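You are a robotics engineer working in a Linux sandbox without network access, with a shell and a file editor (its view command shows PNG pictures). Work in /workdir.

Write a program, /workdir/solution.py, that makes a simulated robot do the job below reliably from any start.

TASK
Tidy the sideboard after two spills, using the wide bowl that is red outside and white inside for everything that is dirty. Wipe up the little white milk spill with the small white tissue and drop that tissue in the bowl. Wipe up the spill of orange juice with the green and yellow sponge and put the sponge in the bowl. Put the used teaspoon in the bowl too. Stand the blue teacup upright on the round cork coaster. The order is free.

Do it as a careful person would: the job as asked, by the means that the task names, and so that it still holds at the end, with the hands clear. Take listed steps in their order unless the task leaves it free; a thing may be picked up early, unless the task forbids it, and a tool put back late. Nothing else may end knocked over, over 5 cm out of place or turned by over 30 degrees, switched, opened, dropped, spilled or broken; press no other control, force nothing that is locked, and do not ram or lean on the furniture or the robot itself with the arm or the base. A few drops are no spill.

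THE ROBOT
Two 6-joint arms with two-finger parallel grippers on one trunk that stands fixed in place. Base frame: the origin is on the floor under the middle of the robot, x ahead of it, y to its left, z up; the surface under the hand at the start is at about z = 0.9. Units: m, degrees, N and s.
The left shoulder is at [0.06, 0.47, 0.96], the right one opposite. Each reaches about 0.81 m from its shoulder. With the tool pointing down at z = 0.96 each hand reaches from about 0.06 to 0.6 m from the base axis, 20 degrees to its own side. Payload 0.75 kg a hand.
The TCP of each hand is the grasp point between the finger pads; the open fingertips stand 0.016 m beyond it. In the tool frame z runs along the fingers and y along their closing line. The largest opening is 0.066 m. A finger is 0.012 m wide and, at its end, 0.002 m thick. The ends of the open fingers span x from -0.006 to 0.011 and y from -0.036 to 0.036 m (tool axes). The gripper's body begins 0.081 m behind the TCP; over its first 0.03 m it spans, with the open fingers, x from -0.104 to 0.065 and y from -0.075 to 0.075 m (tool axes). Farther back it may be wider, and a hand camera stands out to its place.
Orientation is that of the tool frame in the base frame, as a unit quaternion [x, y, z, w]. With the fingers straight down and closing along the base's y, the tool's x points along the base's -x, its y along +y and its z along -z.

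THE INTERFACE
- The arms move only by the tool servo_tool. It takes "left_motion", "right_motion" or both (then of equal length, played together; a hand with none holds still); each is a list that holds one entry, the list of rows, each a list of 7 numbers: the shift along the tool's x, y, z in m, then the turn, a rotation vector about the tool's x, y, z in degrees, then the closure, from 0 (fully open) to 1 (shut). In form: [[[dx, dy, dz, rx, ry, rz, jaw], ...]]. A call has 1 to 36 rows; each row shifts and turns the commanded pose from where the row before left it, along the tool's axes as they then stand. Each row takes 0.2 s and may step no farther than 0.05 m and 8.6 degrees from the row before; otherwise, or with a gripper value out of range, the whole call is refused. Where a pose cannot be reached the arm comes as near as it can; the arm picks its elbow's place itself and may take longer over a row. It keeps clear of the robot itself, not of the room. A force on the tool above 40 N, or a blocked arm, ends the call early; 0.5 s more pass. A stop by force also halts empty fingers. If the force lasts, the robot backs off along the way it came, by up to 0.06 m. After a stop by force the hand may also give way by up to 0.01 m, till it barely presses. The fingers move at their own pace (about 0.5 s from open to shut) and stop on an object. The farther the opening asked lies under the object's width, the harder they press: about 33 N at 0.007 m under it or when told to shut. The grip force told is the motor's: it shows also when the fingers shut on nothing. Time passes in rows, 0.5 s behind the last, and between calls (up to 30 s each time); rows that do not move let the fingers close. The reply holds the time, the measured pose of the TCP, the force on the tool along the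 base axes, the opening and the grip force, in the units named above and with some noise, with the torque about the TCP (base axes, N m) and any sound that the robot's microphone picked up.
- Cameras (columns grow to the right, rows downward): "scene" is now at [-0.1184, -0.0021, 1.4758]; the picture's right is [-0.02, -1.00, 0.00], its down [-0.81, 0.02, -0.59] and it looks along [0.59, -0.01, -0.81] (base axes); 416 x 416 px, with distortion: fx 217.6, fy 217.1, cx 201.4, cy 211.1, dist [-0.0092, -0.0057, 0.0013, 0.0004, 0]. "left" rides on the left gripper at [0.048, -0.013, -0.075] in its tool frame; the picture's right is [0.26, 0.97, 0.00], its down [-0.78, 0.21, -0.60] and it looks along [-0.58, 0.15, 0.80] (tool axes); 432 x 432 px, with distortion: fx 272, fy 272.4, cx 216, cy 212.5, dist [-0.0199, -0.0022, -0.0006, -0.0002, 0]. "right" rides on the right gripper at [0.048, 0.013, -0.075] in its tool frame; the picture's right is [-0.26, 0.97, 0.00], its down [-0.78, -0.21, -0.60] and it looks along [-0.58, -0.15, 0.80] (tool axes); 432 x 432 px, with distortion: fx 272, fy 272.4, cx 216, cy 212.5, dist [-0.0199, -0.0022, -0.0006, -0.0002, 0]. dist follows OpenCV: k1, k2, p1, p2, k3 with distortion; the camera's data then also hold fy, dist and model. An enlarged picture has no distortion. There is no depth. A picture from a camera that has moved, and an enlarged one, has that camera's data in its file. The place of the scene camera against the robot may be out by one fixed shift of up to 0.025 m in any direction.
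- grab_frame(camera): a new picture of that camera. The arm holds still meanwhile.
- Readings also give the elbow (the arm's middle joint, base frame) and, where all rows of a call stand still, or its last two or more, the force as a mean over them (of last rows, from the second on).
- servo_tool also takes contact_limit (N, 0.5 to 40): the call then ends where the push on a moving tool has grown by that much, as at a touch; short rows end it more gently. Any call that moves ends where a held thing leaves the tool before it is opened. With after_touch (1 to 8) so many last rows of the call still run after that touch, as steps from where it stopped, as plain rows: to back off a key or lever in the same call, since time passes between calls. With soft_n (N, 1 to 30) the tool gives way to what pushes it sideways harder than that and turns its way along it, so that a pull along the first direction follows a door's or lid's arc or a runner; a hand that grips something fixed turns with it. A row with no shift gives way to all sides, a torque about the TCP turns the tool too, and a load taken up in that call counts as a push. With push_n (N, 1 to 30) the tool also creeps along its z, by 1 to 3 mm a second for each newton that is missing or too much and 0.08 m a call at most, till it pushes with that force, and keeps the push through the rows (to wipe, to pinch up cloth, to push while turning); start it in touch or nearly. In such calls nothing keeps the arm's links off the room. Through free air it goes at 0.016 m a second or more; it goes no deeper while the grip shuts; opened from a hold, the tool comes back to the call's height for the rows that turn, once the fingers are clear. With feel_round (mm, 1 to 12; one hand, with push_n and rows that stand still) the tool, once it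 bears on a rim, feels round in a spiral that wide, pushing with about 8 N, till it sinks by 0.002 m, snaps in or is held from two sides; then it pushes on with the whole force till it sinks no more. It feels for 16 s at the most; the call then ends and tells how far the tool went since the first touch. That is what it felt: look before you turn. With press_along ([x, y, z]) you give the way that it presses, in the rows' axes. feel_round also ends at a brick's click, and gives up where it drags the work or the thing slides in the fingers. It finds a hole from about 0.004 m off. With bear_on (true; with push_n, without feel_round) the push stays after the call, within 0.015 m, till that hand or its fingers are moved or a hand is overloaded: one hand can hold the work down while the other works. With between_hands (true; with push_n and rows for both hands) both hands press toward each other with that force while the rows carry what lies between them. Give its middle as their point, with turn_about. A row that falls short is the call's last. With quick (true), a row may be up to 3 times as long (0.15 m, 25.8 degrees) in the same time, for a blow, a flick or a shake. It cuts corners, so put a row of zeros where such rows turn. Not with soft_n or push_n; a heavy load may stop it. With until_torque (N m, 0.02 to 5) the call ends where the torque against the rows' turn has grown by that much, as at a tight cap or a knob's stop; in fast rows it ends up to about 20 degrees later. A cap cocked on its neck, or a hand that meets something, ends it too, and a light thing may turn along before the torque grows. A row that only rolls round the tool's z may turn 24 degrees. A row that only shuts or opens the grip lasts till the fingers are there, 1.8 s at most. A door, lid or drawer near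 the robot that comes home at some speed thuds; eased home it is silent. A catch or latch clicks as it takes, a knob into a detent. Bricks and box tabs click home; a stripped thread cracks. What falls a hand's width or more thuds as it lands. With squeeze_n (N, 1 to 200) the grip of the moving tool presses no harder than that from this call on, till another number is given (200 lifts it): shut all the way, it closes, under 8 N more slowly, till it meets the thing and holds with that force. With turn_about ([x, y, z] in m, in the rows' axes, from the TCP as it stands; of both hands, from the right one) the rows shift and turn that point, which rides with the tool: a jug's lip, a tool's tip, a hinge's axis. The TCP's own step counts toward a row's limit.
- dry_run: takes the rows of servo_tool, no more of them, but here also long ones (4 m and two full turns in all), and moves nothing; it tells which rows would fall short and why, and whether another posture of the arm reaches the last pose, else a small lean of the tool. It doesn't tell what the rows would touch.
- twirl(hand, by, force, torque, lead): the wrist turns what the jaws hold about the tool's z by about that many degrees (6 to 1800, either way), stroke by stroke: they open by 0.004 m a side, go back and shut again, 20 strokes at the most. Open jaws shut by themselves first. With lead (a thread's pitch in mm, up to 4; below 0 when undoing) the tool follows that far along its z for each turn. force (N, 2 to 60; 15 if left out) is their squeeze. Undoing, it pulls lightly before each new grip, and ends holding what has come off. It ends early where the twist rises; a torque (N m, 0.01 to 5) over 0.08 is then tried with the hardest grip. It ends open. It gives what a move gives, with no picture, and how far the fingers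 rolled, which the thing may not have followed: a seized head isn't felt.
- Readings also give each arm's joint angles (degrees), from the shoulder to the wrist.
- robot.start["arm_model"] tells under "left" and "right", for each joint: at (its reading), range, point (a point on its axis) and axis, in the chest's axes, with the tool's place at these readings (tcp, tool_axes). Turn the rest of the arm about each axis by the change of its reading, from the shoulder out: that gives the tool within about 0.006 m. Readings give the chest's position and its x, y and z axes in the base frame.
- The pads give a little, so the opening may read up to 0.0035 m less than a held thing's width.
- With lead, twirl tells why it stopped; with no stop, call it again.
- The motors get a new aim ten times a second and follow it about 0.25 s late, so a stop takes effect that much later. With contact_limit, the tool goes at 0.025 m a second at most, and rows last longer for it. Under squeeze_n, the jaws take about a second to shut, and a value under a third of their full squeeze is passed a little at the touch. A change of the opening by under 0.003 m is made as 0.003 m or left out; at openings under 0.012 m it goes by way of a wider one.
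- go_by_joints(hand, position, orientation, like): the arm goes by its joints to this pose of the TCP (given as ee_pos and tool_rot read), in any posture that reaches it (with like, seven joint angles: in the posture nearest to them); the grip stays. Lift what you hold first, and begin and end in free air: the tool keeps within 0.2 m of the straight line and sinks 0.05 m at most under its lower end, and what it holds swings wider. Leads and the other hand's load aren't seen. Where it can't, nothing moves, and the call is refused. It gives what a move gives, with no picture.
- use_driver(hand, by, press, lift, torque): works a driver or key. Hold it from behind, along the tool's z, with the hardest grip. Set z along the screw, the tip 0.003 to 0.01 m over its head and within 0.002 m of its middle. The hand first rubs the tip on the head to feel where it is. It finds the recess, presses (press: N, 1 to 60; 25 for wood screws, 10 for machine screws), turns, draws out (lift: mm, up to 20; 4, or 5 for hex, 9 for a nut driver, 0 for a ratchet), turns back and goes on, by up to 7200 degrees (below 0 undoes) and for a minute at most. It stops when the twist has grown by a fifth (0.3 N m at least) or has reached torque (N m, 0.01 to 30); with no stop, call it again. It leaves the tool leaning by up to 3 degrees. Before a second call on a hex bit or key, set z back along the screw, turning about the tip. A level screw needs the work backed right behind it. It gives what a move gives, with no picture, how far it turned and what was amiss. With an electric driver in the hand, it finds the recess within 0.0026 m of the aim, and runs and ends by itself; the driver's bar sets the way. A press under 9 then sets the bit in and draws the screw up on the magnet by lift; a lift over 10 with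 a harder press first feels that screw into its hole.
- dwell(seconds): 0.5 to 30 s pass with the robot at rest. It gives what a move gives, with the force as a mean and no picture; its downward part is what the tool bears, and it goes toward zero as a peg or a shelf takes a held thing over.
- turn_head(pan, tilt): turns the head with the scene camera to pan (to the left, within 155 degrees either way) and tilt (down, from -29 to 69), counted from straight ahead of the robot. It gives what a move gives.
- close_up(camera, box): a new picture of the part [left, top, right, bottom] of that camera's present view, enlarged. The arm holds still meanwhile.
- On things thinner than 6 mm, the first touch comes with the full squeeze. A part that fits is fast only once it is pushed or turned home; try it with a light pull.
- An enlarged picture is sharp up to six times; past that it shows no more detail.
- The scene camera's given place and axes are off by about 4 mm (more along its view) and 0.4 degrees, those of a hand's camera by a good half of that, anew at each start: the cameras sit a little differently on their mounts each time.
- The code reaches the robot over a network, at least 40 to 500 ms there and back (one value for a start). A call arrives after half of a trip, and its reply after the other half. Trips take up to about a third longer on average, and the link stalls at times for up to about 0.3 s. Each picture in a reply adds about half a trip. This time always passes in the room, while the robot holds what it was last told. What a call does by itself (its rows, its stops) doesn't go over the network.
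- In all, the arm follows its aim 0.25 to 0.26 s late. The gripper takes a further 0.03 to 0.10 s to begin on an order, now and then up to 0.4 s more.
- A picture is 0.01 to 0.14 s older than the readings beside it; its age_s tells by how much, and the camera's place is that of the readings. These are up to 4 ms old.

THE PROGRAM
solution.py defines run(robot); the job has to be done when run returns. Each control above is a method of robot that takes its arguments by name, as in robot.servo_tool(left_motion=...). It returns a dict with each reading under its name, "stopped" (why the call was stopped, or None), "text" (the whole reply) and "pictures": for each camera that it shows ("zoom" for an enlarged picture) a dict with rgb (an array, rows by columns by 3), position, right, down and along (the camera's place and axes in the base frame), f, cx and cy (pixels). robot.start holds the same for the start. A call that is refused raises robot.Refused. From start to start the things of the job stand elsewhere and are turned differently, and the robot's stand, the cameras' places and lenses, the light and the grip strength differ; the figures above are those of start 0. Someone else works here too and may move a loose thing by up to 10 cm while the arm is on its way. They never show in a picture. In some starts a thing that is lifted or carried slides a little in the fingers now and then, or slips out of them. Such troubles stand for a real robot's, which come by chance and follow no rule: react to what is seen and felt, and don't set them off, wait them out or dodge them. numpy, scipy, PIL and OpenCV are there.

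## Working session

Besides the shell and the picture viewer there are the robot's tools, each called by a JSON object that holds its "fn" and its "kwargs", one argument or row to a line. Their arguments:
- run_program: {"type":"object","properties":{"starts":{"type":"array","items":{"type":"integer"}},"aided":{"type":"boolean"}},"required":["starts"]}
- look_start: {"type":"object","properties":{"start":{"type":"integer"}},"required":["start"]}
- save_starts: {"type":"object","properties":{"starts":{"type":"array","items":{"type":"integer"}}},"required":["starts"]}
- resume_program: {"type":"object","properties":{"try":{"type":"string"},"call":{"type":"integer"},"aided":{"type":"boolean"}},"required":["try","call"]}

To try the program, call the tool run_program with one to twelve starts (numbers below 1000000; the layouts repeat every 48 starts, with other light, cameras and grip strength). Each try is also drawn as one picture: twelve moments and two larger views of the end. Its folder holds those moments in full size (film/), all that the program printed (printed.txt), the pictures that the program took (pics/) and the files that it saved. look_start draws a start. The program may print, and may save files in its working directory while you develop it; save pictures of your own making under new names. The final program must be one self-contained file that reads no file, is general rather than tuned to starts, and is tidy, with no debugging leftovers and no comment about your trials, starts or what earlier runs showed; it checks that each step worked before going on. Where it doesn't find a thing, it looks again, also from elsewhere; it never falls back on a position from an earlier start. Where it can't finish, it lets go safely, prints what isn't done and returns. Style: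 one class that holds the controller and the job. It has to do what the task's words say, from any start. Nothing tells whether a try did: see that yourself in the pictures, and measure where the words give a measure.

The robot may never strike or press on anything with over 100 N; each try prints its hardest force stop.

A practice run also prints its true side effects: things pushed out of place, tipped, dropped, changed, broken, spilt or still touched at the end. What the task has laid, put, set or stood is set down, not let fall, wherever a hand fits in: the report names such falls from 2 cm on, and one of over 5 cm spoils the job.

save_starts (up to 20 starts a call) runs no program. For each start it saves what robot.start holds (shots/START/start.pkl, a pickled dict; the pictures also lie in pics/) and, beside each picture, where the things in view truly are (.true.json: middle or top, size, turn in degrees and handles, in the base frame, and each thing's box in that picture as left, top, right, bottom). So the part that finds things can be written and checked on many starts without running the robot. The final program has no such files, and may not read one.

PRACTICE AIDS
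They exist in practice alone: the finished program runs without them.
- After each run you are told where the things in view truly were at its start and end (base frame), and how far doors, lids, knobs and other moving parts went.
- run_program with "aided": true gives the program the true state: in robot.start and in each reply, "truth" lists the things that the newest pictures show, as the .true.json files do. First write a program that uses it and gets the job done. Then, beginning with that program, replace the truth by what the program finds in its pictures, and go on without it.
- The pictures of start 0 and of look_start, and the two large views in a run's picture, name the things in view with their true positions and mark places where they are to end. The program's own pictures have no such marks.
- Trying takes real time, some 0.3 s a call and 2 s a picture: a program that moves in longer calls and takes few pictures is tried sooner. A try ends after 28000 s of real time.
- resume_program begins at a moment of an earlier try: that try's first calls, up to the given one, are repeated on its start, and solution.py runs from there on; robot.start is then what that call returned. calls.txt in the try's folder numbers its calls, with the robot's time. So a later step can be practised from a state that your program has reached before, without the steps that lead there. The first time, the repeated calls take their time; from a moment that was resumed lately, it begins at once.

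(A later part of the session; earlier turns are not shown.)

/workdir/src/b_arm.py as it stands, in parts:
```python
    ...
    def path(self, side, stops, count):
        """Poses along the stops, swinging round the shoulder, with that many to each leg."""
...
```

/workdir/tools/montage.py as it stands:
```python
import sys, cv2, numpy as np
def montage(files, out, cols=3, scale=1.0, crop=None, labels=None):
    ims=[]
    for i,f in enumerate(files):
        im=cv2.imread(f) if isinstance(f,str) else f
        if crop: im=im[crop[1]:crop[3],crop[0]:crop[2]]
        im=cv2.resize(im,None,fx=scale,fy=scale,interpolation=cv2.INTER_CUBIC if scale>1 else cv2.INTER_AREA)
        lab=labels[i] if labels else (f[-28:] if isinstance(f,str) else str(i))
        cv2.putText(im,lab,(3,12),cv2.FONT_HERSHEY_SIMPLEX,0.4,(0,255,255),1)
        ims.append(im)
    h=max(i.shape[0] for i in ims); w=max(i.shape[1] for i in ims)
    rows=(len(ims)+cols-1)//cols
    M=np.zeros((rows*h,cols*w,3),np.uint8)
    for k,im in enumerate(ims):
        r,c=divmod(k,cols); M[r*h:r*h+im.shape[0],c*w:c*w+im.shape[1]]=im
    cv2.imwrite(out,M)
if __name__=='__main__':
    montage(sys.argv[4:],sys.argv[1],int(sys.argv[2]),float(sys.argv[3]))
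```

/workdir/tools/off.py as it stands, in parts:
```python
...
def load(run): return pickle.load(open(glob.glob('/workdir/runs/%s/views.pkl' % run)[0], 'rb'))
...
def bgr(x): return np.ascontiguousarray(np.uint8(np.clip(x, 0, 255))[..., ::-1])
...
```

{"fn": "run_program", "kwargs": {
  "starts": [0,2,5,6,22,25],
  "aided": true
}}

```text
start 0: the program ran to its end; ended at 606 s after 405 calls; force stops 0; side effects: none; picture: runs/016_start0/film.png
truly, at the start (base frame, m): small tissue middle [0.409, -0.133, 0.905], its own corners [[0.348, -0.113, 0.9], [0.39, -0.201, 0.9], [0.475, -0.163, 0.906], [0.429, -0.067, 0.9]], 92% lying open; noodle bowl middle [0.344, 0.038, 0.942], turned 87.0 degrees; teaspoon middle [0.536, 0.386, 0.907], turned -96.0 degrees; sponge middle [0.336, 0.201, 0.916]; teacup middle [0.3, -0.286, 0.931], turned -30.0 degrees; coaster top [0.545, 0.035, 0.906], turned -52.0 degrees; spare vacuum jug middle [0.595, -0.455, 1.067], turned 107.0 degrees; purple towel middle [0.578, -0.618, 1.111], its own corners [[0.589, -0.356, 0.903], [0.48, -0.931, 0.906], [0.689, -0.972, 1.101], [0.701, -0.31, 1.101]], 24% lying open; spare vacuum jug middle [0.595, -0.63, 1.067], turned 107.0 degrees; coaster middle [0.545, 0.035, 0.903], turned -52.0 degrees; spare vacuum jug middle [0.594, -0.805, 1.055], turned 107.0 degrees
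truly, at the end (base frame, m): small tissue middle [0.351, 0.025, 0.929], its own corners [[0.331, 0.023, 0.948], [0.356, -0.006, 0.929], [0.384, 0.012, 0.929], [0.35, 0.04, 0.932]], 22% lying open; noodle bowl middle [0.344, 0.038, 0.942], turned 87.0 degrees; teaspoon middle [0.324, 0.017, 0.947], turned 48.0 degrees; sponge middle [0.347, 0.04, 0.957]; teacup middle [0.557, 0.037, 0.937], turned 13.0 degrees; water jug middle [0.532, 0.574, 1.058], turned -11.0 degrees; water jug lid middle [0.552, 0.57, 1.226], turned to -0.0 degrees (shut 0.0, open 80.0); purple towel middle [0.578, -0.618, 1.111], its own corners [[0.589, -0.356, 0.903], [0.48, -0.931, 0.906], [0.689, -0.972, 1.101], [0.701, -0.31, 1.101]], 24% lying open; spare vacuum jug middle [0.595, -0.63, 1.067], turned 107.0 degrees
truly, parts that move: water jug lid turns from 0 (shut) to 80 (open) degrees: -0 at the start, -0 to -0 on the way, -0 at the end; jug end drawer slides from 0 (shut) to 268 (open) mm: 0 at the start, 0 to 0 on the way, 0 at the end; centre drawer slides from 0 (shut) to 268 (open) mm: 0 at the start, 0 to 0 on the way, 0 at the end; towel end drawer slides from 0 (shut) to 268 (open) mm: 0 at the start, 0 to 0 on the way, 0 at the end
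Not done: the spoon, as the jaws shut beside the spoon.

start 2: the program ran to its end; ended at 561 s after 454 calls; force stops 0; side effects: none; picture: runs/016_start2/film.png
truly, at the start (base frame, m): small tissue middle [0.409, -0.083, 0.905], its own corners [[0.348, -0.063, 0.9], [0.39, -0.151, 0.9], [0.475, -0.113, 0.906], [0.429, -0.017, 0.9]], 92% lying open; noodle bowl middle [0.37, 0.09, 0.942], turned -90.0 degrees; teaspoon middle [0.422, 0.249, 0.907], turned -159.0 degrees; sponge middle [0.279, 0.252, 0.916]; teacup middle [0.324, -0.213, 0.931], turned -16.0 degrees; coaster top [0.612, 0.156, 0.906], turned -77.0 degrees; purple towel middle [0.578, -0.568, 1.111], its own corners [[0.589, -0.306, 0.903], [0.48, -0.881, 0.906], [0.689, -0.922, 1.101], [0.701, -0.26, 1.101]], 24% lying open; spare vacuum jug middle [0.595, -0.405, 1.067], turned 107.0 degrees; spare vacuum jug middle [0.595, -0.58, 1.067], turned 107.0 degrees; spare vacuum jug middle [0.594, -0.755, 1.055], turned 107.0 degrees; coaster middle [0.612, 0.156, 0.903], turned -77.0 degrees
truly, at the end (base frame, m): small tissue middle [0.358, 0.084, 0.925], its own corners [[0.332, 0.104, 0.92], [0.382, 0.075, 0.931], [0.379, 0.065, 0.927], [0.354, 0.083, 0.921]], 19% lying open; noodle bowl middle [0.37, 0.09, 0.942], turned -90.0 degrees; teaspoon middle [0.398, 0.086, 0.948], turned -179.0 degrees; sponge middle [0.369, 0.092, 0.956]; teacup middle [0.625, 0.164, 0.947], turned 21.0 degrees; coaster top [0.612, 0.155, 0.906], turned -77.0 degrees; water jug lid middle [0.552, 0.62, 1.226], turned to -0.0 degrees (shut 0.0, open 80.0); water jug middle [0.532, 0.624, 1.058], turned -11.0 degrees; purple towel middle [0.578, -0.568, 1.111], its own corners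 [[0.589, -0.306, 0.903], [0.48, -0.881, 0.906], [0.689, -0.922, 1.101], [0.701, -0.26, 1.101]], 24% lying open; spare vacuum jug middle [0.595, -0.58, 1.067], turned 107.0 degrees; spare vacuum jug middle [0.594, -0.755, 1.055], turned 107.0 degrees
truly, parts that move: water jug lid turns from 0 (shut) to 80 (open) degrees: -0 at the start, -0 to -0 on the way, -0 at the end; jug end drawer slides from 0 (shut) to 268 (open) mm: 0 at the start, 0 to 0 on the way, 0 at the end; centre drawer slides from 0 (shut) to 268 (open) mm: 0 at the start, 0 to 0 on the way, 0 at the end
Not done: the spoon, as the jaws shut beside the spoon.

start 5: the program ran to its end; ended at 1020 s after 612 calls; force stops 1, the hardest at 40 N; side effects: noodle bowl tipped; noodle bowl was pushed out of place; picture: runs/016_start5/film.png
truly, at the start (base frame, m): small tissue middle [0.409, -0.283, 0.905], its own corners [[0.348, -0.263, 0.9], [0.39, -0.351, 0.9], [0.475, -0.313, 0.906], [0.429, -0.217, 0.9]], 92% lying open; noodle bowl middle [0.313, -0.104, 0.942], turned -1.0 degrees; teaspoon middle [0.484, 0.173, 0.907], turned -111.0 degrees; sponge middle [0.298, 0.049, 0.916]; teacup middle [0.287, -0.317, 0.931], turned -98.0 degrees; coaster top [0.579, -0.056, 0.906], turned 98.0 degrees; water jug lid middle [0.552, 0.42, 1.226], turned to -0.0 degrees (shut 0.0, open 80.0); water jug middle [0.533, 0.423, 1.058], turned -11.0 degrees; coaster middle [0.579, -0.056, 0.903], turned 98.0 degrees; centre drawer middle [0.404, -0.289, 0.748], slid to 0.0 (shut 0.0, open 0.268)
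truly, at the end (base frame, m): small tissue middle [0.345, -0.038, 0.918], its own corners [[0.368, -0.059, 0.922], [0.358, -0.012, 0.922], [0.337, 0.002, 0.918], [0.346, -0.063, 0.912]], 24% lying open; noodle bowl middle [0.35, -0.063, 0.953], turned 44.0 degrees; teaspoon middle [0.34, -0.001, 0.918], turned -80.0 degrees; sponge middle [0.296, -0.002, 0.941]; teacup middle [0.569, -0.066, 0.937], turned -142.0 degrees; coaster top [0.579, -0.056, 0.906], turned 98.0 degrees; purple towel middle [0.577, -0.768, 1.111], its own corners [[0.589, -0.506, 0.903], [0.48, -1.081, 0.906], [0.689, -1.122, 1.101], [0.701, -0.46, 1.101]], 24% lying open; water jug lid middle [0.552, 0.42, 1.226], turned to -0.0 degrees (shut 0.0, open 80.0); spare vacuum jug middle [0.595, -0.78, 1.067], turned 107.0 degrees; water jug middle [0.533, 0.423, 1.058], turned -11.0 degrees
truly, parts that move: water jug lid turns from 0 (shut) to 80 (open) degrees: -0 at the start, -0 to -0 on the way, -0 at the end; centre drawer slides from 0 (shut) to 268 (open) mm: 0 at the start, 0 to 0 on the way, 0 at the end; jug end drawer slides from 0 (shut) to 268 (open) mm: 0 at the start, 0 to 0 on the way, 0 at the end
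Not done: the spoon, as the jaws shut beside the spoon.
Not done: the sponge, as the sponge was not found.

start 6: the program ran to its end; ended at 501 s after 377 calls; force stops 3, the hardest at 48 N; side effects: water jug was pushed out of place; tissue is still touched; picture: runs/016_start6/film.png
truly, at the start (base frame, m): small tissue middle [0.409, 0.017, 0.905], its own corners [[0.348, 0.037, 0.9], [0.39, -0.051, 0.9], [0.475, -0.013, 0.906], [0.429, 0.083, 0.9]], 92% lying open; noodle bowl middle [0.37, 0.19, 0.942], turned -90.0 degrees; teaspoon middle [0.549, 0.35, 0.907], turned -26.0 degrees; sponge middle [0.339, 0.368, 0.916]; teacup middle [0.334, -0.136, 0.931], turned -165.0 degrees; coaster top [0.571, 0.19, 0.906], turned -96.0 degrees; purple towel middle [0.578, -0.468, 1.111], its own corners [[0.589, -0.206, 0.903], [0.48, -0.781, 0.906], [0.689, -0.822, 1.101], [0.701, -0.16, 1.101]], 24% lying open; spare vacuum jug middle [0.595, -0.48, 1.067], turned 107.0 degrees; spare vacuum jug middle [0.594, -0.655, 1.055], turned 107.0 degrees; coaster middle [0.571, 0.19, 0.903], turned -96.0 degrees; towel end drawer middle [0.404, -0.53, 0.748], slid to 0.0 (shut 0.0, open 0.268)
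truly, at the end (base frame, m): small tissue middle [0.148, -0.662, 1.139], its own corners [[0.173, -0.624, 1.143], [0.125, -0.663, 1.144], [0.134, -0.658, 1.117], [0.17, -0.68, 1.107]], 24% lying open; noodle bowl middle [0.371, 0.186, 0.942], turned -97.0 degrees; teaspoon middle [0.359, 0.212, 0.947], turned -53.0 degrees; sponge middle [0.378, 0.184, 0.957]; teacup middle [0.563, 0.181, 0.937], turned -155.0 degrees; coaster top [0.572, 0.189, 0.906], turned -96.0 degrees; wooden serving board middle [0.25, -1.02, 0.909], turned -86.0 degrees
truly, parts that move: towel end drawer slides from 0 (shut) to 268 (open) mm: 0 at the start, 0 to 0 on the way, 0 at the end; water jug lid turns from 0 (shut) to 80 (open) degrees: -0 at the start, -0 to -0 on the way, -0 at the end; jug end drawer slides from 0 (shut) to 268 (open) mm: 0 at the start, 0 to 0 on the way, 0 at the end; centre drawer slides from 0 (shut) to 268 (open) mm: 0 at the start, 0 to 0 on the way, 0 at the end
Not done: the spoon, as the left arm was stopped: stopped in row 12 (left hand): the force on the tool passed its limit at 48 N (the readings are from after the stop); the commanded pose is now the measured one.

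start 22: the program ran to its end; ended at 871 s after 538 calls; force stops 0; side effects: none; picture: runs/016_start22/film.png
truly, at the start (base frame, m): small tissue middle [0.409, -0.283, 0.905], its own corners [[0.348, -0.263, 0.9], [0.39, -0.351, 0.9], [0.475, -0.313, 0.906], [0.429, -0.217, 0.9]], 92% lying open; noodle bowl middle [0.37, -0.115, 0.942], turned 178.0 degrees; teaspoon middle [0.571, 0.066, 0.907], turned 68.0 degrees; sponge middle [0.319, 0.058, 0.916]; teacup middle [0.277, -0.393, 0.931], turned 113.0 degrees; coaster top [0.539, -0.096, 0.906], turned -94.0 degrees; water jug lid middle [0.552, 0.42, 1.226], turned to -0.0 degrees (shut 0.0, open 80.0); water jug middle [0.532, 0.424, 1.058], turned -11.0 degrees; coaster middle [0.539, -0.096, 0.903], turned -94.0 degrees; centre drawer middle [0.404, -0.289, 0.748], slid to 0.0 (shut 0.0, open 0.268)
truly, at the end (base frame, m): noodle bowl middle [0.37, -0.115, 0.942], turned 179.0 degrees; teaspoon middle [0.571, 0.066, 0.907], turned 68.0 degrees; sponge middle [0.373, -0.123, 0.944]; teacup middle [0.395, -0.095, 0.986], turned 51.0 degrees; purple towel middle [0.578, -0.768, 1.111], its own corners [[0.589, -0.506, 0.903], [0.48, -1.081, 0.906], [0.689, -1.122, 1.101], [0.701, -0.46, 1.101]], 24% lying open
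truly, parts that move: water jug lid turns from 0 (shut) to 80 (open) degrees: -0 at the start, -0 to -0 on the way, -0 at the end; centre drawer slides from 0 (shut) to 268 (open) mm: 0 at the start, 0 to 0 on the way, 0 at the end; jug end drawer slides from 0 (shut) to 268 (open) mm: 0 at the start, 0 to 0 on the way, 0 at the end
Not done: the spoon, as the spoon is out of reach.
Not done: the cup, as the cup was not found.

start 25: the program ran to its end; ended at 1469 s after 774 calls; force stops 6, the hardest at 50 N; side effects: water jug was pushed out of place; noodle bowl was pushed out of place; picture: runs/016_start25/film.png
truly, at the start (base frame, m): small tissue middle [0.409, 0.017, 0.905], its own corners [[0.348, 0.037, 0.9], [0.39, -0.051, 0.9], [0.475, -0.013, 0.906], [0.429, 0.083, 0.9]], 92% lying open; noodle bowl middle [0.36, 0.187, 0.942], turned -178.0 degrees; teaspoon middle [0.545, 0.524, 0.907], turned -45.0 degrees; sponge middle [0.344, 0.339, 0.916]; teacup middle [0.281, -0.064, 0.931], turned 82.0 degrees; coaster top [0.622, 0.238, 0.906], turned 84.0 degrees; purple towel middle [0.578, -0.468, 1.111], its own corners [[0.589, -0.206, 0.903], [0.48, -0.781, 0.906], [0.689, -0.822, 1.101], [0.701, -0.16, 1.101]], 24% lying open; spare vacuum jug middle [0.595, -0.48, 1.067], turned 107.0 degrees; spare vacuum jug middle [0.595, -0.305, 1.067], turned 107.0 degrees; spare vacuum jug middle [0.594, -0.655, 1.055], turned 107.0 degrees; water jug middle [0.532, 0.724, 1.058], turned -11.0 degrees; towel end drawer middle [0.404, -0.53, 0.748], slid to 0.0 (shut 0.0, open 0.268); coaster middle [0.622, 0.238, 0.903], turned 84.0 degrees
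truly, at the end (base frame, m): small tissue middle [0.307, 0.155, 0.959], its own corners [[0.333, 0.183, 0.951], [0.336, 0.114, 0.962], [0.265, 0.15, 0.973], [0.309, 0.163, 0.933]], 25% lying open; noodle bowl middle [0.339, 0.186, 0.942], turned 125.0 degrees; teaspoon middle [0.545, 0.524, 0.907], turned -45.0 degrees; sponge middle [0.353, 0.18, 0.941]; teacup middle [0.328, 0.212, 0.972], turned -11.0 degrees; coaster top [0.622, 0.238, 0.906], turned 84.0 degrees; wooden serving board middle [0.25, -1.02, 0.909], turned -86.0 degrees; spare vacuum jug middle [0.594, -0.655, 1.055], turned 107.0 degrees; water jug lid middle [0.606, 0.601, 1.226], turned to -0.0 degrees (shut 0.0, open 80.0)
truly, parts that move: towel end drawer slides from 0 (shut) to 268 (open) mm: 0 at the start, 0 to 0 on the way, 0 at the end; water jug lid turns from 0 (shut) to 80 (open) degrees: -0 at the start, -0 to -0 on the way, -0 at the end; jug end drawer slides from 0 (shut) to 268 (open) mm: 0 at the start, 0 to 0 on the way, 0 at the end; centre drawer slides from 0 (shut) to 268 (open) mm: 0 at the start, 0 to 0 on the way, 0 at the end
Not done: the spoon, as the left arm was stopped: stopped in row 12 (left hand): the force on the tool passed its limit at 44 N (the readings are from after the stop); the commanded pose is now the measured one.
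Not done: the cup, as the cup was not found.
```

```bash
cd /workdir; for d in runs/016_*; do echo $d; grep -E '!!|stop:|text:|^done|Traceback|Error' $d/log.txt | cut -c1-170; cat $d/printed.txt; done
```

```text
runs/016_start0
 149.4 #102 !! clear_spoon: RuntimeError('the spoon is not in the bowl')
 180.5 #125 !! take: RuntimeError('the jaws shut beside the spoon')
 216.0 #151 !! take: RuntimeError('the jaws shut beside the spoon')
 522.9 #346 !! take: RuntimeError('the jaws shut beside the spoon')
 559.0 #373 !! take: RuntimeError('the jaws shut beside the spoon')
 595.4 #400 !! take: RuntimeError('the jaws shut beside the spoon')
done ['cup', 'juice', 'milk', 'sponge', 'tissue'] cpu 54
Not done: the spoon, as the jaws shut beside the spoon.
runs/016_start2
 119.3 #107 !! clear_spoon: RuntimeError('the spoon is not in the bowl')
 146.5 #131 !! take: RuntimeError('the jaws shut beside the spoon')
 177.9 #158 !! take: RuntimeError('the jaws shut beside the spoon')
 488.6 #395 !! take: RuntimeError('the jaws shut beside the spoon')
 520.0 #422 !! take: RuntimeError('the jaws shut beside the spoon')
 551.0 #449 !! take: RuntimeError('the jaws shut beside the spoon')
done ['cup', 'juice', 'milk', 'sponge', 'tissue'] cpu 58
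Not done: the spoon, as the jaws shut beside the spoon.
runs/016_start22
  78.8 #70 !! reach_for: RuntimeError('the spoon is out of reach')
  85.1 #75 !! reach_for: RuntimeError('the spoon is out of reach')
  89.7 #80 !! reach_for: RuntimeError('the spoon is out of reach')
 417.6 #292 !! stand_cup: RuntimeError('the cup was not found')
 503.7 #337 !! stand_cup: RuntimeError('the cup was not found')
 590.1 #382 !! stand_cup: RuntimeError('the cup was not found')
 598.1 #388 !! reach_for: RuntimeError('the spoon is out of reach')
 602.7 #393 !! reach_for: RuntimeError('the spoon is out of reach')
 607.3 #398 !! reach_for: RuntimeError('the spoon is out of reach')
 689.7 #442 !! stand_cup: RuntimeError('the cup was not found')
 777.0 #490 !! reach_for: RuntimeError('the cup was not found')
 862.9 #535 !! stand_cup: RuntimeError('the cup was not found')
done ['juice', 'milk', 'sponge', 'tissue'] cpu 81
Not done: the spoon, as the spoon is out of reach.
Not done: the cup, as the cup was not found.
runs/016_start25
   stop: stopped in row 3 (left hand): the force on the tool passed its limit at 49 N (the readings are from after the stop); the commanded pose is now the measured one |
 116.9 #78 !! travel: RuntimeError('the left arm was stopped: stopped in row 3 (left hand): the force on the tool passed its limit at 49 N (the readings are from after th
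   stop: stopped in row 12 (left hand): the force on the tool passed its limit at 40 N (the readings are from after the stop); the commanded pose is now the measured one 
 136.4 #86 !! travel: RuntimeError('the left arm was stopped: stopped in row 12 (left hand): the force on the tool passed its limit at 40 N (the readings are from after t
   stop: stopped in row 12 (left hand): the force on the tool passed its limit at 46 N (the readings are from after the stop); the commanded pose is now the measured one 
 151.3 #94 !! travel: RuntimeError('the left arm was stopped: stopped in row 12 (left hand): the force on the tool passed its limit at 46 N (the readings are from after t
 172.1 #107 !! reach_for: RuntimeError('the tissue is out of reach')
 197.9 #120 !! reach_for: RuntimeError('the tissue is out of reach')
 223.4 #133 !! reach_for: RuntimeError('the tissue is out of reach')
 272.7 #163 !! clear_juice: RuntimeError('the juice is out of reach')
 599.0 #346 !! stand_cup: RuntimeError('the cup was not found')
 693.5 #391 !! stand_cup: RuntimeError('the cup was not found')
 788.2 #436 !! stand_cup: RuntimeError('the cup was not found')
   stop: stopped in row 12 (left hand): the force on the tool passed its limit at 50 N (the readings are from after the stop); the commanded pose is now the measured one 
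 803.0 #443 !! travel: RuntimeError('the left arm was stopped: stopped in row 12 (left hand): the force on the tool passed its limit at 50 N (the readings are from after 
   stop: stopped in row 16 (left hand): the force on the tool passed its limit at 43 N (the readings are from after the stop); the commanded pose is now the measured one 
 816.3 #450 !! travel: RuntimeError('the left arm was stopped: stopped in row 16 (left hand): the force on the tool passed its limit at 43 N (the readings are from after 
   stop: stopped in row 12 (left hand): the force on the tool passed its limit at 44 N (the readings are from after the stop); the commanded pose is now the measured one 
 828.8 #457 !! travel: RuntimeError('the left arm was stopped: stopped in row 12 (left hand): the force on the tool passed its limit at 44 N (the readings are from after 
 893.0 #490 !! reach_for: RuntimeError("the tissue doesn't stay in place")
1270.0 #678 !! reach_for: RuntimeError('the cup was not found')
1366.3 #726 !! reach_for: RuntimeError('the cup was not found')
1459.7 #771 !! stand_cup: RuntimeError('the cup was not found')
done ['juice', 'milk', 'sponge', 'tissue'] cpu 104
Not done: the spoon, as the left arm was stopped: stopped in row 12 (left hand): the force on the tool passed its limit at 44 N (the readings are from after the stop); the commanded pose is now the measured one.
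Not done: the cup, as the cup was not found.
runs/016_start5
 146.8 #101 !! clear_spoon: RuntimeError('the spoon is not in the bowl')
 177.6 #125 !! take: RuntimeError('the jaws shut beside the spoon')
 212.7 #152 !! take: RuntimeError('the jaws shut beside the spoon')
   text: ['left hand out of reach, approached as far as the arm can: row 1 (row 1: the arm is stretched; short by 0.004 m and 0.0 degrees)']
   text: ['left hand out of reach, approached as far as the arm can: row 2 (row 2: the arm is stretched; short by 0.029 m and 1.0 degrees)']
   text: ['left hand out of reach, approached as far as the arm can: row 1 (row 1: the arm is stretched; short by 0.011 m and 6.0 degrees)']
 423.8 #283 !! clear_juice: RuntimeError('the sponge is not in the bowl')
   text: ['left hand out of reach, approached as far as the arm can: row 1 (row 1: the arm is stretched; short by 0.039 m and 4.0 degrees)']
   text: ['left hand out of reach, approached as far as the arm can: row 1 (row 1: the arm is stretched; short by 0.036 m and 0.0 degrees)']
   text: ['left hand out of reach, approached as far as the arm can: row 1 (row 1: the arm is stretched; short by 0.022 m and 0.0 degrees)']
   text: ['left hand out of reach, approached as far as the arm can: row 1 (row 1: the arm is stretched; short by 0.001 m and 5.0 degrees)']
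   text: ['left hand out of reach, approached as far as the arm can: row 1 (row 1: the arm is stretched; short by 0.041 m and 4.0 degrees)']
   text: ['left hand out of reach, approached as far as the arm can: row 2 (row 2: the arm is stretched; short by 0.023 m and 6.0 degrees)']
   text: ['left hand out of reach, approached as far as the arm can: row 1 (row 1: the arm is stretched; short by 0.002 m and 3.0 degrees)']
   text: ['left hand out of reach, approached as far as the arm can: row 1 (row 1: the arm is stretched; short by 0.042 m and 5.0 degrees)']
   text: ['left hand out of reach, approached as far as the arm can: row 1 (row 1: the arm is stretched; short by 0.003 m and 5.0 degrees)']
   text: ['left hand out of reach, approached as far as the arm can: row 4 (row 4: joint 6 at its end (1 is at the shoulder); short by 0.005 m and 3.0 degrees)']
   text: ['left hand out of reach, approached as far as the arm can: row 5 (row 5: the arm is stretched; short by 0.006 m and 6.0 degrees)']
   stop: stopped in row 5 (left hand): the force on the tool passed its limit at 40 N (the readings are from after the stop); the commanded pose is now the measured one |
 457.1 #309 !! travel: RuntimeError('the left arm was stopped: stopped in row 5 (left hand): the force on the tool passed its limit at 40 N (the readings are from after t
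 562.5 #354 !! reach_for: RuntimeError('the sponge was not found')
 661.9 #427 !! take: RuntimeError('the jaws shut beside the spoon')
 697.7 #454 !! take: RuntimeError('the jaws shut beside the spoon')
 733.3 #481 !! take: RuntimeError('the jaws shut beside the spoon')
 827.4 #525 !! reach_for: RuntimeError('the sponge was not found')
 919.7 #567 !! reach_for: RuntimeError('the sponge was not found')
1011.4 #609 !! reach_for: RuntimeError('the sponge was not found')
done ['cup', 'juice', 'milk', 'tissue'] cpu 76
Not done: the spoon, as the jaws shut beside the spoon.
Not done: the sponge, as the sponge was not found.
runs/016_start6
 101.8 #87 !! take: RuntimeError('the jaws shut beside the spoon')
 134.2 #113 !! take: RuntimeError('the jaws shut beside the spoon')
 190.1 #154 !! clear_spoon: RuntimeError('the spoon is not in the bowl')
   stop: stopped in row 13 (left hand): the force on the tool passed its limit at 40 N (the readings are from after the stop); the commanded pose is now the measured one 
 444.4 #332 !! travel: RuntimeError('the left arm was stopped: stopped in row 13 (left hand): the force on the tool passed its limit at 40 N (the readings are from after 
   stop: stopped in row 2 (left hand): the force on the tool passed its limit at 40 N (the readings are from after the stop); the commanded pose is now the measured one |
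 481.0 #365 !! descend: RuntimeError('the left arm was stopped: stopped in row 2 (left hand): the force on the tool passed its limit at 40 N (the readings are from after 
   stop: stopped in row 12 (left hand): the force on the tool passed its limit at 48 N (the readings are from after the stop); the commanded pose is now the measured one 
 495.2 #374 !! travel: RuntimeError('the left arm was stopped: stopped in row 12 (left hand): the force on the tool passed its limit at 48 N (the readings are from after 
done ['cup', 'juice', 'milk', 'sponge', 'tissue'] cpu 54
Not done: the spoon, as the left arm was stopped: stopped in row 12 (left hand): the force on the tool passed its limit at 48 N (the readings are from after the stop); the commanded pose is now the measured one.
```

```bash
cd /workdir; for s in 2 22 25; do echo == $s; awk '/reach_for cup/{f=1} f' runs/016_start$s/log.txt | grep -v -E " line |survey" | head -14 | cut -c1-200; done; ls runs/016_start2/film; python - <<'E'
import sys; sys.path.insert(0,'/workdir/tools')
from off import *
ims=[];lab=[]
for s in (2,22,25):
    D=load('016_start%d'%s)
    ks=[i for i,d in enumerate(D) if 'cup' in d['load'].values()]
    for k in (ks[0]-1,ks[0],ks[-1],ks[-1]+1):
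        d=D[k]; im=bgr(cv2.imdecode(d['pic']['rgb'],1))
        if d['cam']=='scene': im=im[:,400:832]
        ims.append(im); lab.append('%d #%d'%(s,d['n']))
montage(ims,'view/a.png',4,0.8,labels=lab)
E
```

```text
== 2
 385.2 #302 reach_for cup  -> {side=right hand=-1 relay=[ 0.306 -0.095  0.9  ] opening=0.040 pose=[0.279 -0.184 0.950 h46 r-8 l0] cost=15.099} cpu6.7
 389.4 #306 descend right [0.279 -0.184 0.950 h46 r-8 l0] -> False @[0.280 -0.184 0.949 h46 r-8 l-0] g0.0397 F[-0.  2.  7.]
 394.9 #309 lift right 0.050 ->  @[0.280 -0.187 0.986 h46 r-8 l-3] g0.0038 F[  1.   2. -10.]
 394.9 #309 take right cup 25 ((0.308, -0.212, 0.935, 0.040), (0.363, -0.228, 0.945, 0.014)) ->  @[0.280 -0.187 0.986 h46 r-8 l-3] g0.0038 F[  1.   2. -10.]
 396.6 #310 travel right [0.273 -0.073 0.990 h57 r-8 l0] (coaster) ->  @[0.272 -0.077 0.984 h57 r-8 l-1] g0.0038 F[ -7. -16.  -7.]
 407.3 #324 descend right [0.273 -0.073 0.950 h57 r-8 l0] -> True @[0.273 -0.072 0.947 h57 r-8 l1] g0.0038 F[-5. -7.  7.]
 411.6 #326 lift right 0.090 ->  @[0.274 -0.075 1.013 h57 r-9 l-3] g0.0397 F[ 0. -0. -8.]
 411.6 #326 let_go right 0.040 ->  @[0.274 -0.075 1.013 h57 r-9 l-3] g0.0397 F[ 0. -0. -8.]
 417.7 #327 travel right [0.170 -0.660 1.160 h-60 r0 l0] ->  @[0.168 -0.660 1.157 h-60 r1 l-0] g0.0397 F[ -3.   8. -11.]
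 426.9 #337 travel left [0.297 -0.042 1.060 h-7 r-8 l30] ->  @[0.296 -0.040 1.059 h-7 r-7 l30] g0.0659 F[ -8.  24. -10.]
 429.2 #342 compare left -> scene [ 0.1  0.7 -0.3 -9.7  2.5  5.4] arm [-0.8  0.1 -0.   0.9 -0.5 -0.3] n37
 431.4 #343 travel left [0.305 -0.060 1.000 h-7 r-8 l30] (cup, handle) ->  @[0.305 -0.061 1.008 h-7 r-8 l31] g0.0400 F[ 1. -6.  6.]
 431.4 #343 reach_for cup  -> {side=left hand=-1 relay=None opening=0.040 pose=[0.305 -0.060 0.950 h-7 r-8 l30] cost=9.856}
 436.4 #348 descend left [0.305 -0.060 0.950 h-7 r-8 l30] -> False @[0.305 -0.060 0.949 h-7 r-8 l30] g0.0400 F[ 1. -6.  7.]
== 22
 287.9 #218 reach_for cup  -> {side=right hand=1 relay=None opening=0.040 pose=[0.278 -0.440 0.950 h-7 r8 l30] cost=8.258}
 291.9 #222 descend right [0.278 -0.440 0.950 h-7 r8 l30] -> False @[0.278 -0.440 0.950 h-7 r8 l30] g0.0400 F[-3. -3.  8.]
 296.9 #225 lift right 0.050 ->  @[0.276 -0.442 0.997 h-7 r7 l28] g0.0048 F[  4.   0. -10.]
 296.9 #225 take right cup 25 ((0.282, -0.400, 0.935, 0.040), (0.322, -0.441, 0.945, 0.014), (0.242, -0.359, 0.945, 0.014)) ->  @[0.276 -0.442 0.997 h-7 r7 l28] g0.0048 F[  4.   0. -10.]
 302.3 #226 travel right [0.562 -0.125 0.996 h38 r8 l30] (coaster) ->  @[0.563 -0.125 0.998 h38 r8 l30] g0.0048 F[4. 2. 5.]
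 309.7 #230 travel right [0.355 -0.147 0.996 h-49 r8 l30] (coaster) ->  @[0.356 -0.142 0.996 h-49 r8 l30] g0.0048 F[ 5. 15.  7.]
 317.3 #234 travel right [0.561 -0.128 0.996 h38 r8 l30] (coaster) ->  @[0.560 -0.131 0.994 h38 r8 l29] g0.0044 F[-16. -10.  -5.]
 324.9 #238 travel right [0.355 -0.147 0.996 h-49 r8 l30] (coaster) ->  @[0.356 -0.145 1.002 h-48 r9 l30] g0.0044 F[ -6. -11.  -2.]
 331.8 #247 descend right [0.355 -0.147 0.956 h-49 r8 l30] -> True @[0.354 -0.146 0.979 h-49 r8 l30] g0.0064 F[-8. -6. 10.]
 335.7 #249 lift right 0.090 ->  @[0.357 -0.152 1.053 h-49 r3 l31] g0.0404 F[ 0.  1. -8.]
 335.7 #249 let_go right 0.040 ->  @[0.357 -0.152 1.053 h-49 r3 l31] g0.0404 F[ 0.  1. -8.]
 339.7 #250 travel right [0.170 -0.660 1.160 h-60 r0 l0] ->  @[0.170 -0.659 1.155 h-60 r1 l-1] g0.0404 F[ -4.   7. -10.]
 351.2 #261 travel left [0.401 0.129 1.069 h-45 r0 l18] ->  @[0.401 0.134 1.066 h-45 r0 l18] g0.0660 F[-11.  12.  -8.]
 355.9 #265 travel left [0.403 0.237 1.096 h-34 r0 l9] ->  @[0.407 0.234 1.086 h-35 r0 l8] g0.0660 F[ 13. -10.   6.]
== 25
 421.5 #250 reach_for cup  -> {side=left hand=1 relay=None opening=0.040 pose=[0.247 -0.087 0.950 h-68 r8 l20] cost=4.201}
 425.6 #253 descend left [0.247 -0.087 0.950 h-68 r8 l20] -> False @[0.248 -0.088 0.949 h-68 r8 l20] g0.0396 F[ 2. -8.  3.]
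 431.9 #256 lift left 0.050 ->  @[0.250 -0.087 0.996 h-67 r8 l20] g0.0040 F[-6. 21. -8.]
 431.9 #256 take left cup 25 ((0.284, -0.072, 0.935, 0.040), (0.285, -0.015, 0.945, 0.014)) ->  @[0.250 -0.087 0.996 h-67 r8 l20] g0.0040 F[-6. 21. -8.]
 436.8 #257 travel left [0.586 0.221 0.996 h-58 r8 l20] (coaster) ->  @[0.576 0.213 0.980 h-59 r7 l17] g0.0040 F[ 3. -2. -8.]
 447.6 #268 descend left [0.586 0.221 0.956 h-58 r8 l20] -> True @[0.587 0.222 0.952 h-58 r9 l20] g0.0040 F[-18.   9.  -5.]
 452.1 #270 lift left 0.090 ->  @[0.572 0.224 1.031 h-58 r7 l18] g0.0400 F[ 2. -2. -8.]
 452.1 #270 let_go left 0.040 ->  @[0.572 0.224 1.031 h-58 r7 l18] g0.0400 F[ 2. -2. -8.]
 459.2 #271 travel left [0.170 0.660 1.160 h60 r0 l0] ->  @[0.162 0.659 1.167 h59 r-1 l-0] g0.0400 F[ -3.  -7. -12.]
 473.3 #281 travel left [0.552 0.246 1.060 h-70 r8 l10] ->  @[0.539 0.240 1.069 h-71 r9 l10] g0.0659 F[-22.  10. -11.]
 476.8 #286 compare left -> scene [ 0.1  0.4 -0.  25.2 -6.3  1.6] arm [-1.   0.   0.2  4.4 -0.4 -1.4] n39
 480.4 #287 travel left [0.582 0.238 1.000 h-82 r8 l10] (cup, handle) ->  @[0.570 0.230 1.006 h-83 r8 l9] g0.0400 F[-23.   8.  -8.]
 480.4 #287 reach_for cup  -> {side=left hand=1 relay=None opening=0.040 pose=[0.582 0.238 0.950 h-82 r8 l10] cost=13.415}
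 483.5 #289 descend left [0.582 0.238 0.950 h-82 r8 l10] -> False @[0.584 0.241 0.949 h-82 r6 l9] g0.0400 F[ 29. -12.   3.]
00_0s.png
01_19s.png
02_55s.png
03_80s.png
04_103s.png
05_129s.png
06_183s.png
07_229s.png
08_288s.png
09_362s.png
10_503s.png
11_561s.png
```

View /workdir/view/a.png

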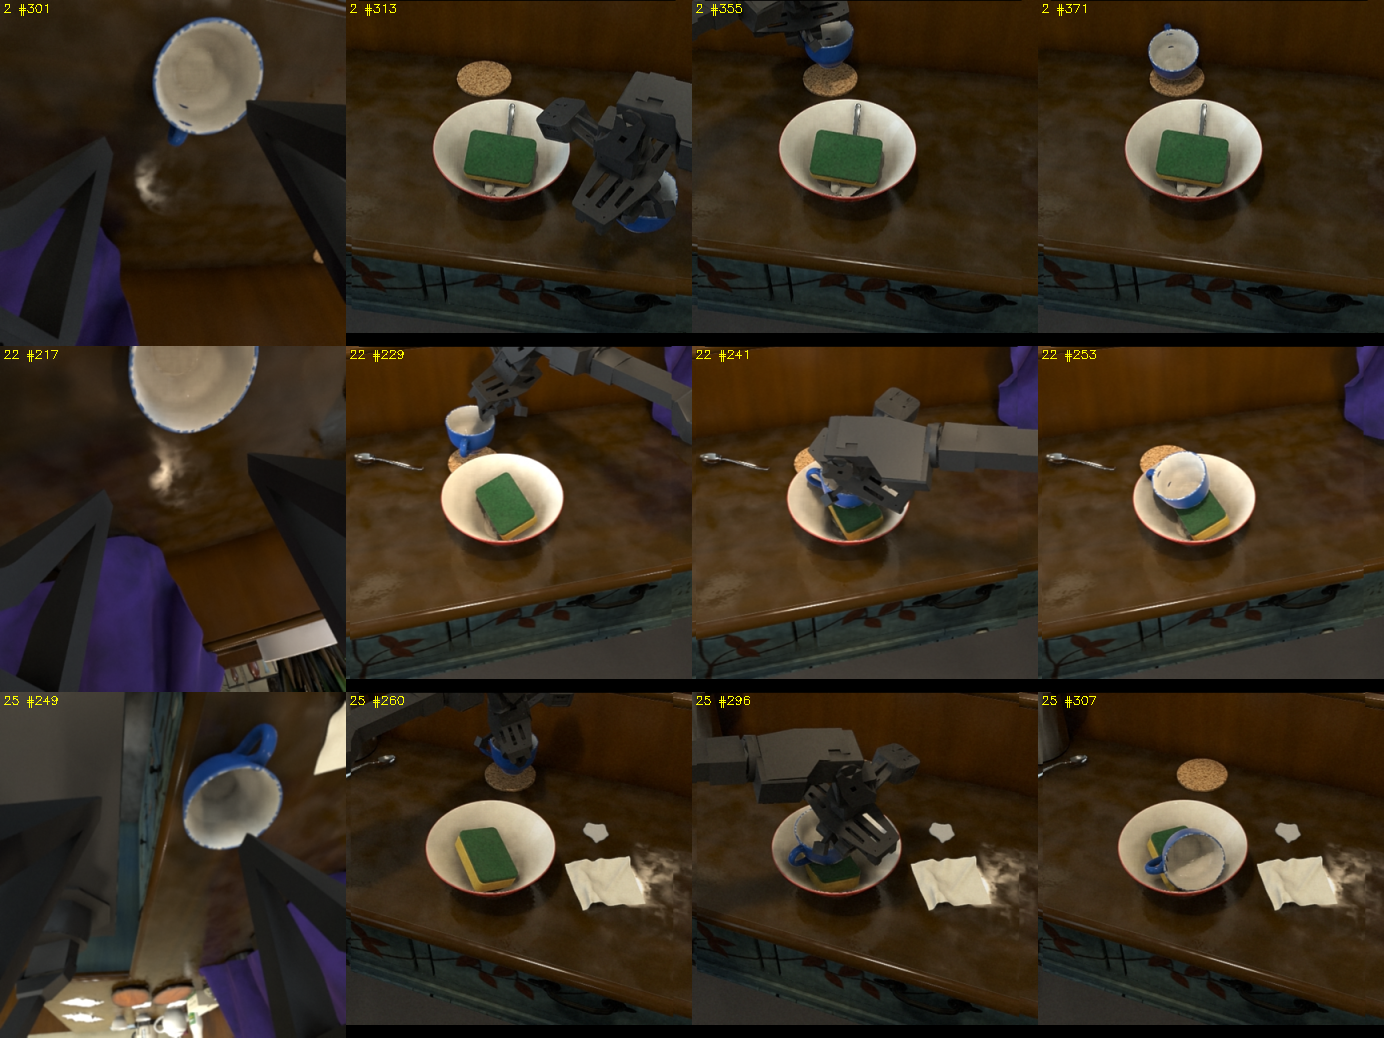

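```bash
cd /workdir; echo == 5; awk '/reach_for sponge/{f=1} f' runs/016_start5/log.txt | grep -v -E " line |survey|text:" | head -16 | cut -c1-180; echo == 25; grep -E "map_room|travel" runs/016_start25/log.txt | sed -n '1,2p;12,16p' | cut -c1-200; echo == 6;  grep -E "map_room" runs/016_start6/log.txt; grep -B3 -E '!! (travel|descend)' runs/016_start6/log.txt | grep -v stop: | cut -c1-260; for s in 0 2 5 6; do grep -B2 'spoon is not in' runs/016_start$s/log.txt | cut -c1-240; done
python - <<'E'
import sys; sys.path.insert(0,'/workdir/tools')
from off import *
ims=[];lab=[]
for s,ns in ((0,[102]),(2,[107]),(5,[101,283]),(6,[154])):
    D=load('016_start%d'%s)
    for n in ns:
        d=[d for d in D if d['n']<=n and d['cam']=='scene'][-1]; ims.append(bgr(cv2.imdecode(d['pic']['rgb'],1))[:300,100:1000]); lab.append('%d #%d'%(s,d['n']))
D=load('016_start25'); d=D[1];  ims.append(bgr(cv2.imdecode(d['pic']['rgb'],1))[:300,0:900]); lab.append('25')
montage(ims,'view/a.png',2,0.8,labels=lab)
E
```

```text
== 5
 339.7 #231 reach_for sponge  -> {side=left end=1 out=[-0.869  0.495  0.   ] opening=0.066 pose=[0.240 0.067 0.921 h330 r0 l0] cost=24.748}
 344.6 #235 descend left [0.240 0.067 0.921 h330 r0 l0] -> False @[0.240 0.067 0.919 h-30 r0 l-0] g0.0659 F[-2.  3.  3.]
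 355.2 #241 lift left 0.050 ->  @[0.268 0.050 0.948 h-30 r1 l-1] g0.0103 F[-0.  0. -9.]
 355.2 #241 take left sponge 200 ((0.292, 0.049, 0.916, 0.045)) ->  @[0.268 0.050 0.948 h-30 r1 l-1] g0.0103 F[-0.  0. -9.]
 360.1 #245 travel left [0.306 0.111 0.970 h0 r0 l-15] ->  @[0.304 0.112 0.967 h-0 r1 l-15] g0.0103 F[-13.  14.  -4.]
 367.0 #251 descend left [0.306 0.111 0.920 h0 r0 l-15] -> False @[0.305 0.111 0.917 h0 r-0 l-15] g0.0101 F[ 2. -6. 11.]
 387.0 #262 lift left 0.060 ->  @[0.309 0.122 0.963 h-0 r1 l-17] g0.0097 F[ 0.  1. -9.]
 390.5 #263 travel left [0.339 0.289 0.963 h-0 r1 l-17] ->  @[0.336 0.290 0.960 h-1 r2 l-17] g0.0097 F[-12.   7.  -4.]
 390.5 #263 step_aside left [0.339 0.17 ] ->  @[0.336 0.290 0.960 h-1 r2 l-17] g0.0097 F[-12.   7.  -4.]
 397.4 #267 residue juice -> []
 410.7 #269 travel left [0.312 -0.073 1.067 h135 r0 l-30] ->  @[0.310 -0.071 1.062 h135 r-1 l-30] g0.0097 F[-10.  25. -12.]
 414.2 #273 over_bowl left  0.090 -> [0.328 -0.109 0.977 h135 r0 l-30]
 416.4 #275 descend left [0.328 -0.109 0.977 h135 r0 l-30] -> False @[0.331 -0.111 0.969 h135 r-0 l-29] g0.0097 F[ 12. -29.   8.]
 421.4 #278 lift left 0.090 ->  @[0.348 -0.121 0.996 h137 r-1 l-29] g0.0659 F[-1.  2.  0.]
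 421.4 #278 let_go left 0.066 [ 0.011 -0.011  0.02 ] ->  @[0.348 -0.121 0.996 h137 r-1 l-29] g0.0659 F[-1.  2.  0.]
 423.8 #280 travel left [0.170 0.660 1.160 h60 r0 l0] ->  @[0.353 -0.130 0.980 h137 r-0 l-30] g0.0659 F[-5.  9.  3.]
== 25
   9.9 #8 map_room  -> front 0.201 jugs [array([0.551, 0.731])]
  16.0 #14 map_room  -> front 0.198 jugs []
  94.0 #64 travel right [0.170 -0.660 1.160 h-60 r0 l0] ->  @[0.170 -0.659 1.157 h-60 r1 l-0] g0.0659 F[ -4.   6. -10.]
  94.0 #64 map_room  -> front 0.219 jugs []
 102.3 #71 travel left [0.585 0.855 1.027 h50 r0 l40] ->  @[0.566 0.877 1.029 h52 r0 l39] g0.0659 F[-24.  -7.  -2.]
 116.9 #78 !! travel: RuntimeError('the left arm was stopped: stopped in row 3 (left hand): the force on the tool passed its limit at 49 N (the readings are from after the stop); the commanded pose is
 128.7 #81 travel left [0.170 0.660 1.160 h60 r0 l0] ->  @[0.171 0.659 1.154 h59 r-2 l-0] g0.0400 F[6. 8. 7.]
== 6
   9.0 #8 map_room  -> front 0.225 jugs [array([0.586, 0.708])]
  13.1 #14 map_room  -> front 0.225 jugs []
  77.8 #64 map_room  -> front 0.224 jugs []
 436.5 #328 stand_cup  ->  cpu6.9
 436.5 #331 survey  -> bowl[0.378 0.182 0.006] spoon[0.61  0.857 0.838] 
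 444.4 #332 !! travel: RuntimeError('the left arm was stopped: stopped in row 13 (left hand): the force on the tool passed its limit at 40 N (the readings are from after the stop); the commanded pose is now the measured one')
--
 479.9 #364 travel left [0.599 0.706 0.968 h40 r0 l30] (spoon, handle) ->  @[0.571 0.756 1.000 h45 r0 l33] g0.0449 F[-12.  24.  15.]
 479.9 #364 reach_for spoon  -> {side=left end=1 opening=0.045 pose=[0.599 0.706 0.918 h40 r0 l30] cost=1.101} cpu7.2
 481.0 #365 !! descend: RuntimeError('the left arm was stopped: stopped in row 2 (left hand): the force on the tool passed its limit at 40 N (the readings are from after the stop); the commanded pose is now the measured one')
--
 490.4 #370 recover  -> 
 490.4 #373 survey  -> bowl[ 0.378  0.182 -0.007] spoon[0.603 0.655 0.663] 
 495.2 #374 !! travel: RuntimeError('the left arm was stopped: stopped in row 12 (left hand): the force on the tool passed its limit at 48 N (the readings are from after the stop); the commanded pose is now the measured one')
 149.4 #99 travel left [0.170 0.660 1.160 h60 r0 l0] ->  @[0.171 0.661 1.149 h60 r-1 l-3] g0.0222 F[ 1.  1. -7.]
 149.4 #102 survey  -> bowl[0.345 0.037 0.081] coaster[ 0.545  0.035 -0.037] cup[ 0.293 -0.278 -0.024] sponge[0.334 0.202 1.49 ] spoon[ 0.488  0.857 -2.478] tissue[ 0.414 -0.136  0.   ] milk[ 0.523 -0.104]13 juice[0.344 0.32 ]23
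 149.4 #102 !! clear_spoon: RuntimeError('the spoon is not in the bowl')
 119.3 #104 travel left [0.170 0.660 1.160 h60 r0 l0] ->  @[0.168 0.658 1.155 h60 r-1 l-0] g0.0218 F[ -4.  -8. -14.]
 119.3 #107 survey  -> bowl[ 0.368  0.085 -0.035] coaster[ 0.607  0.151 -0.064] cup[ 0.308 -0.212 -0.023] sponge[0.276 0.248 1.844] spoon[0.484 0.974 0.663] tissue[ 0.408 -0.09   0.   ] milk[ 0.515 -0.058]13 juice[0.343 0.368]22
 119.3 #107 !! clear_spoon: RuntimeError('the spoon is not in the bowl')
 146.8 #98 travel left [0.170 0.660 1.160 h60 r0 l0] ->  @[0.169 0.658 1.156 h59 r-1 l-0] g0.0222 F[ -4.  -8. -12.]
 146.8 #101 survey  -> bowl[ 0.308 -0.104 -0.145] coaster[ 0.571 -0.053  0.137] cup[ 0.285 -0.302 -4.2  ] sponge[0.291 0.05  0.266] spoon[ 0.397  0.557 -2.723] tissue[ 0.411 -0.282  0.   ] milk[ 0.513 -0.249]13 juice[0.339 0.17 ]25
 146.8 #101 !! clear_spoon: RuntimeError('the spoon is not in the bowl')
 190.1 #151 travel left [0.170 0.660 1.160 h60 r0 l0] ->  @[0.171 0.662 1.149 h60 r-1 l-2] g0.0215 F[ 1. -0. -8.]
 190.1 #154 survey  -> bowl[ 0.376  0.186 -0.019] coaster[ 0.577  0.185 -0.099] cup[ 0.351 -0.135 -0.017] sponge[ 0.343  0.366 -0.016] spoon[0.61  0.857 0.838] tissue[0.42  0.009 0.   ] milk[0.525 0.042]14 juice[0.35  0.467]25
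 190.1 #154 !! clear_spoon: RuntimeError('the spoon is not in the bowl')
```

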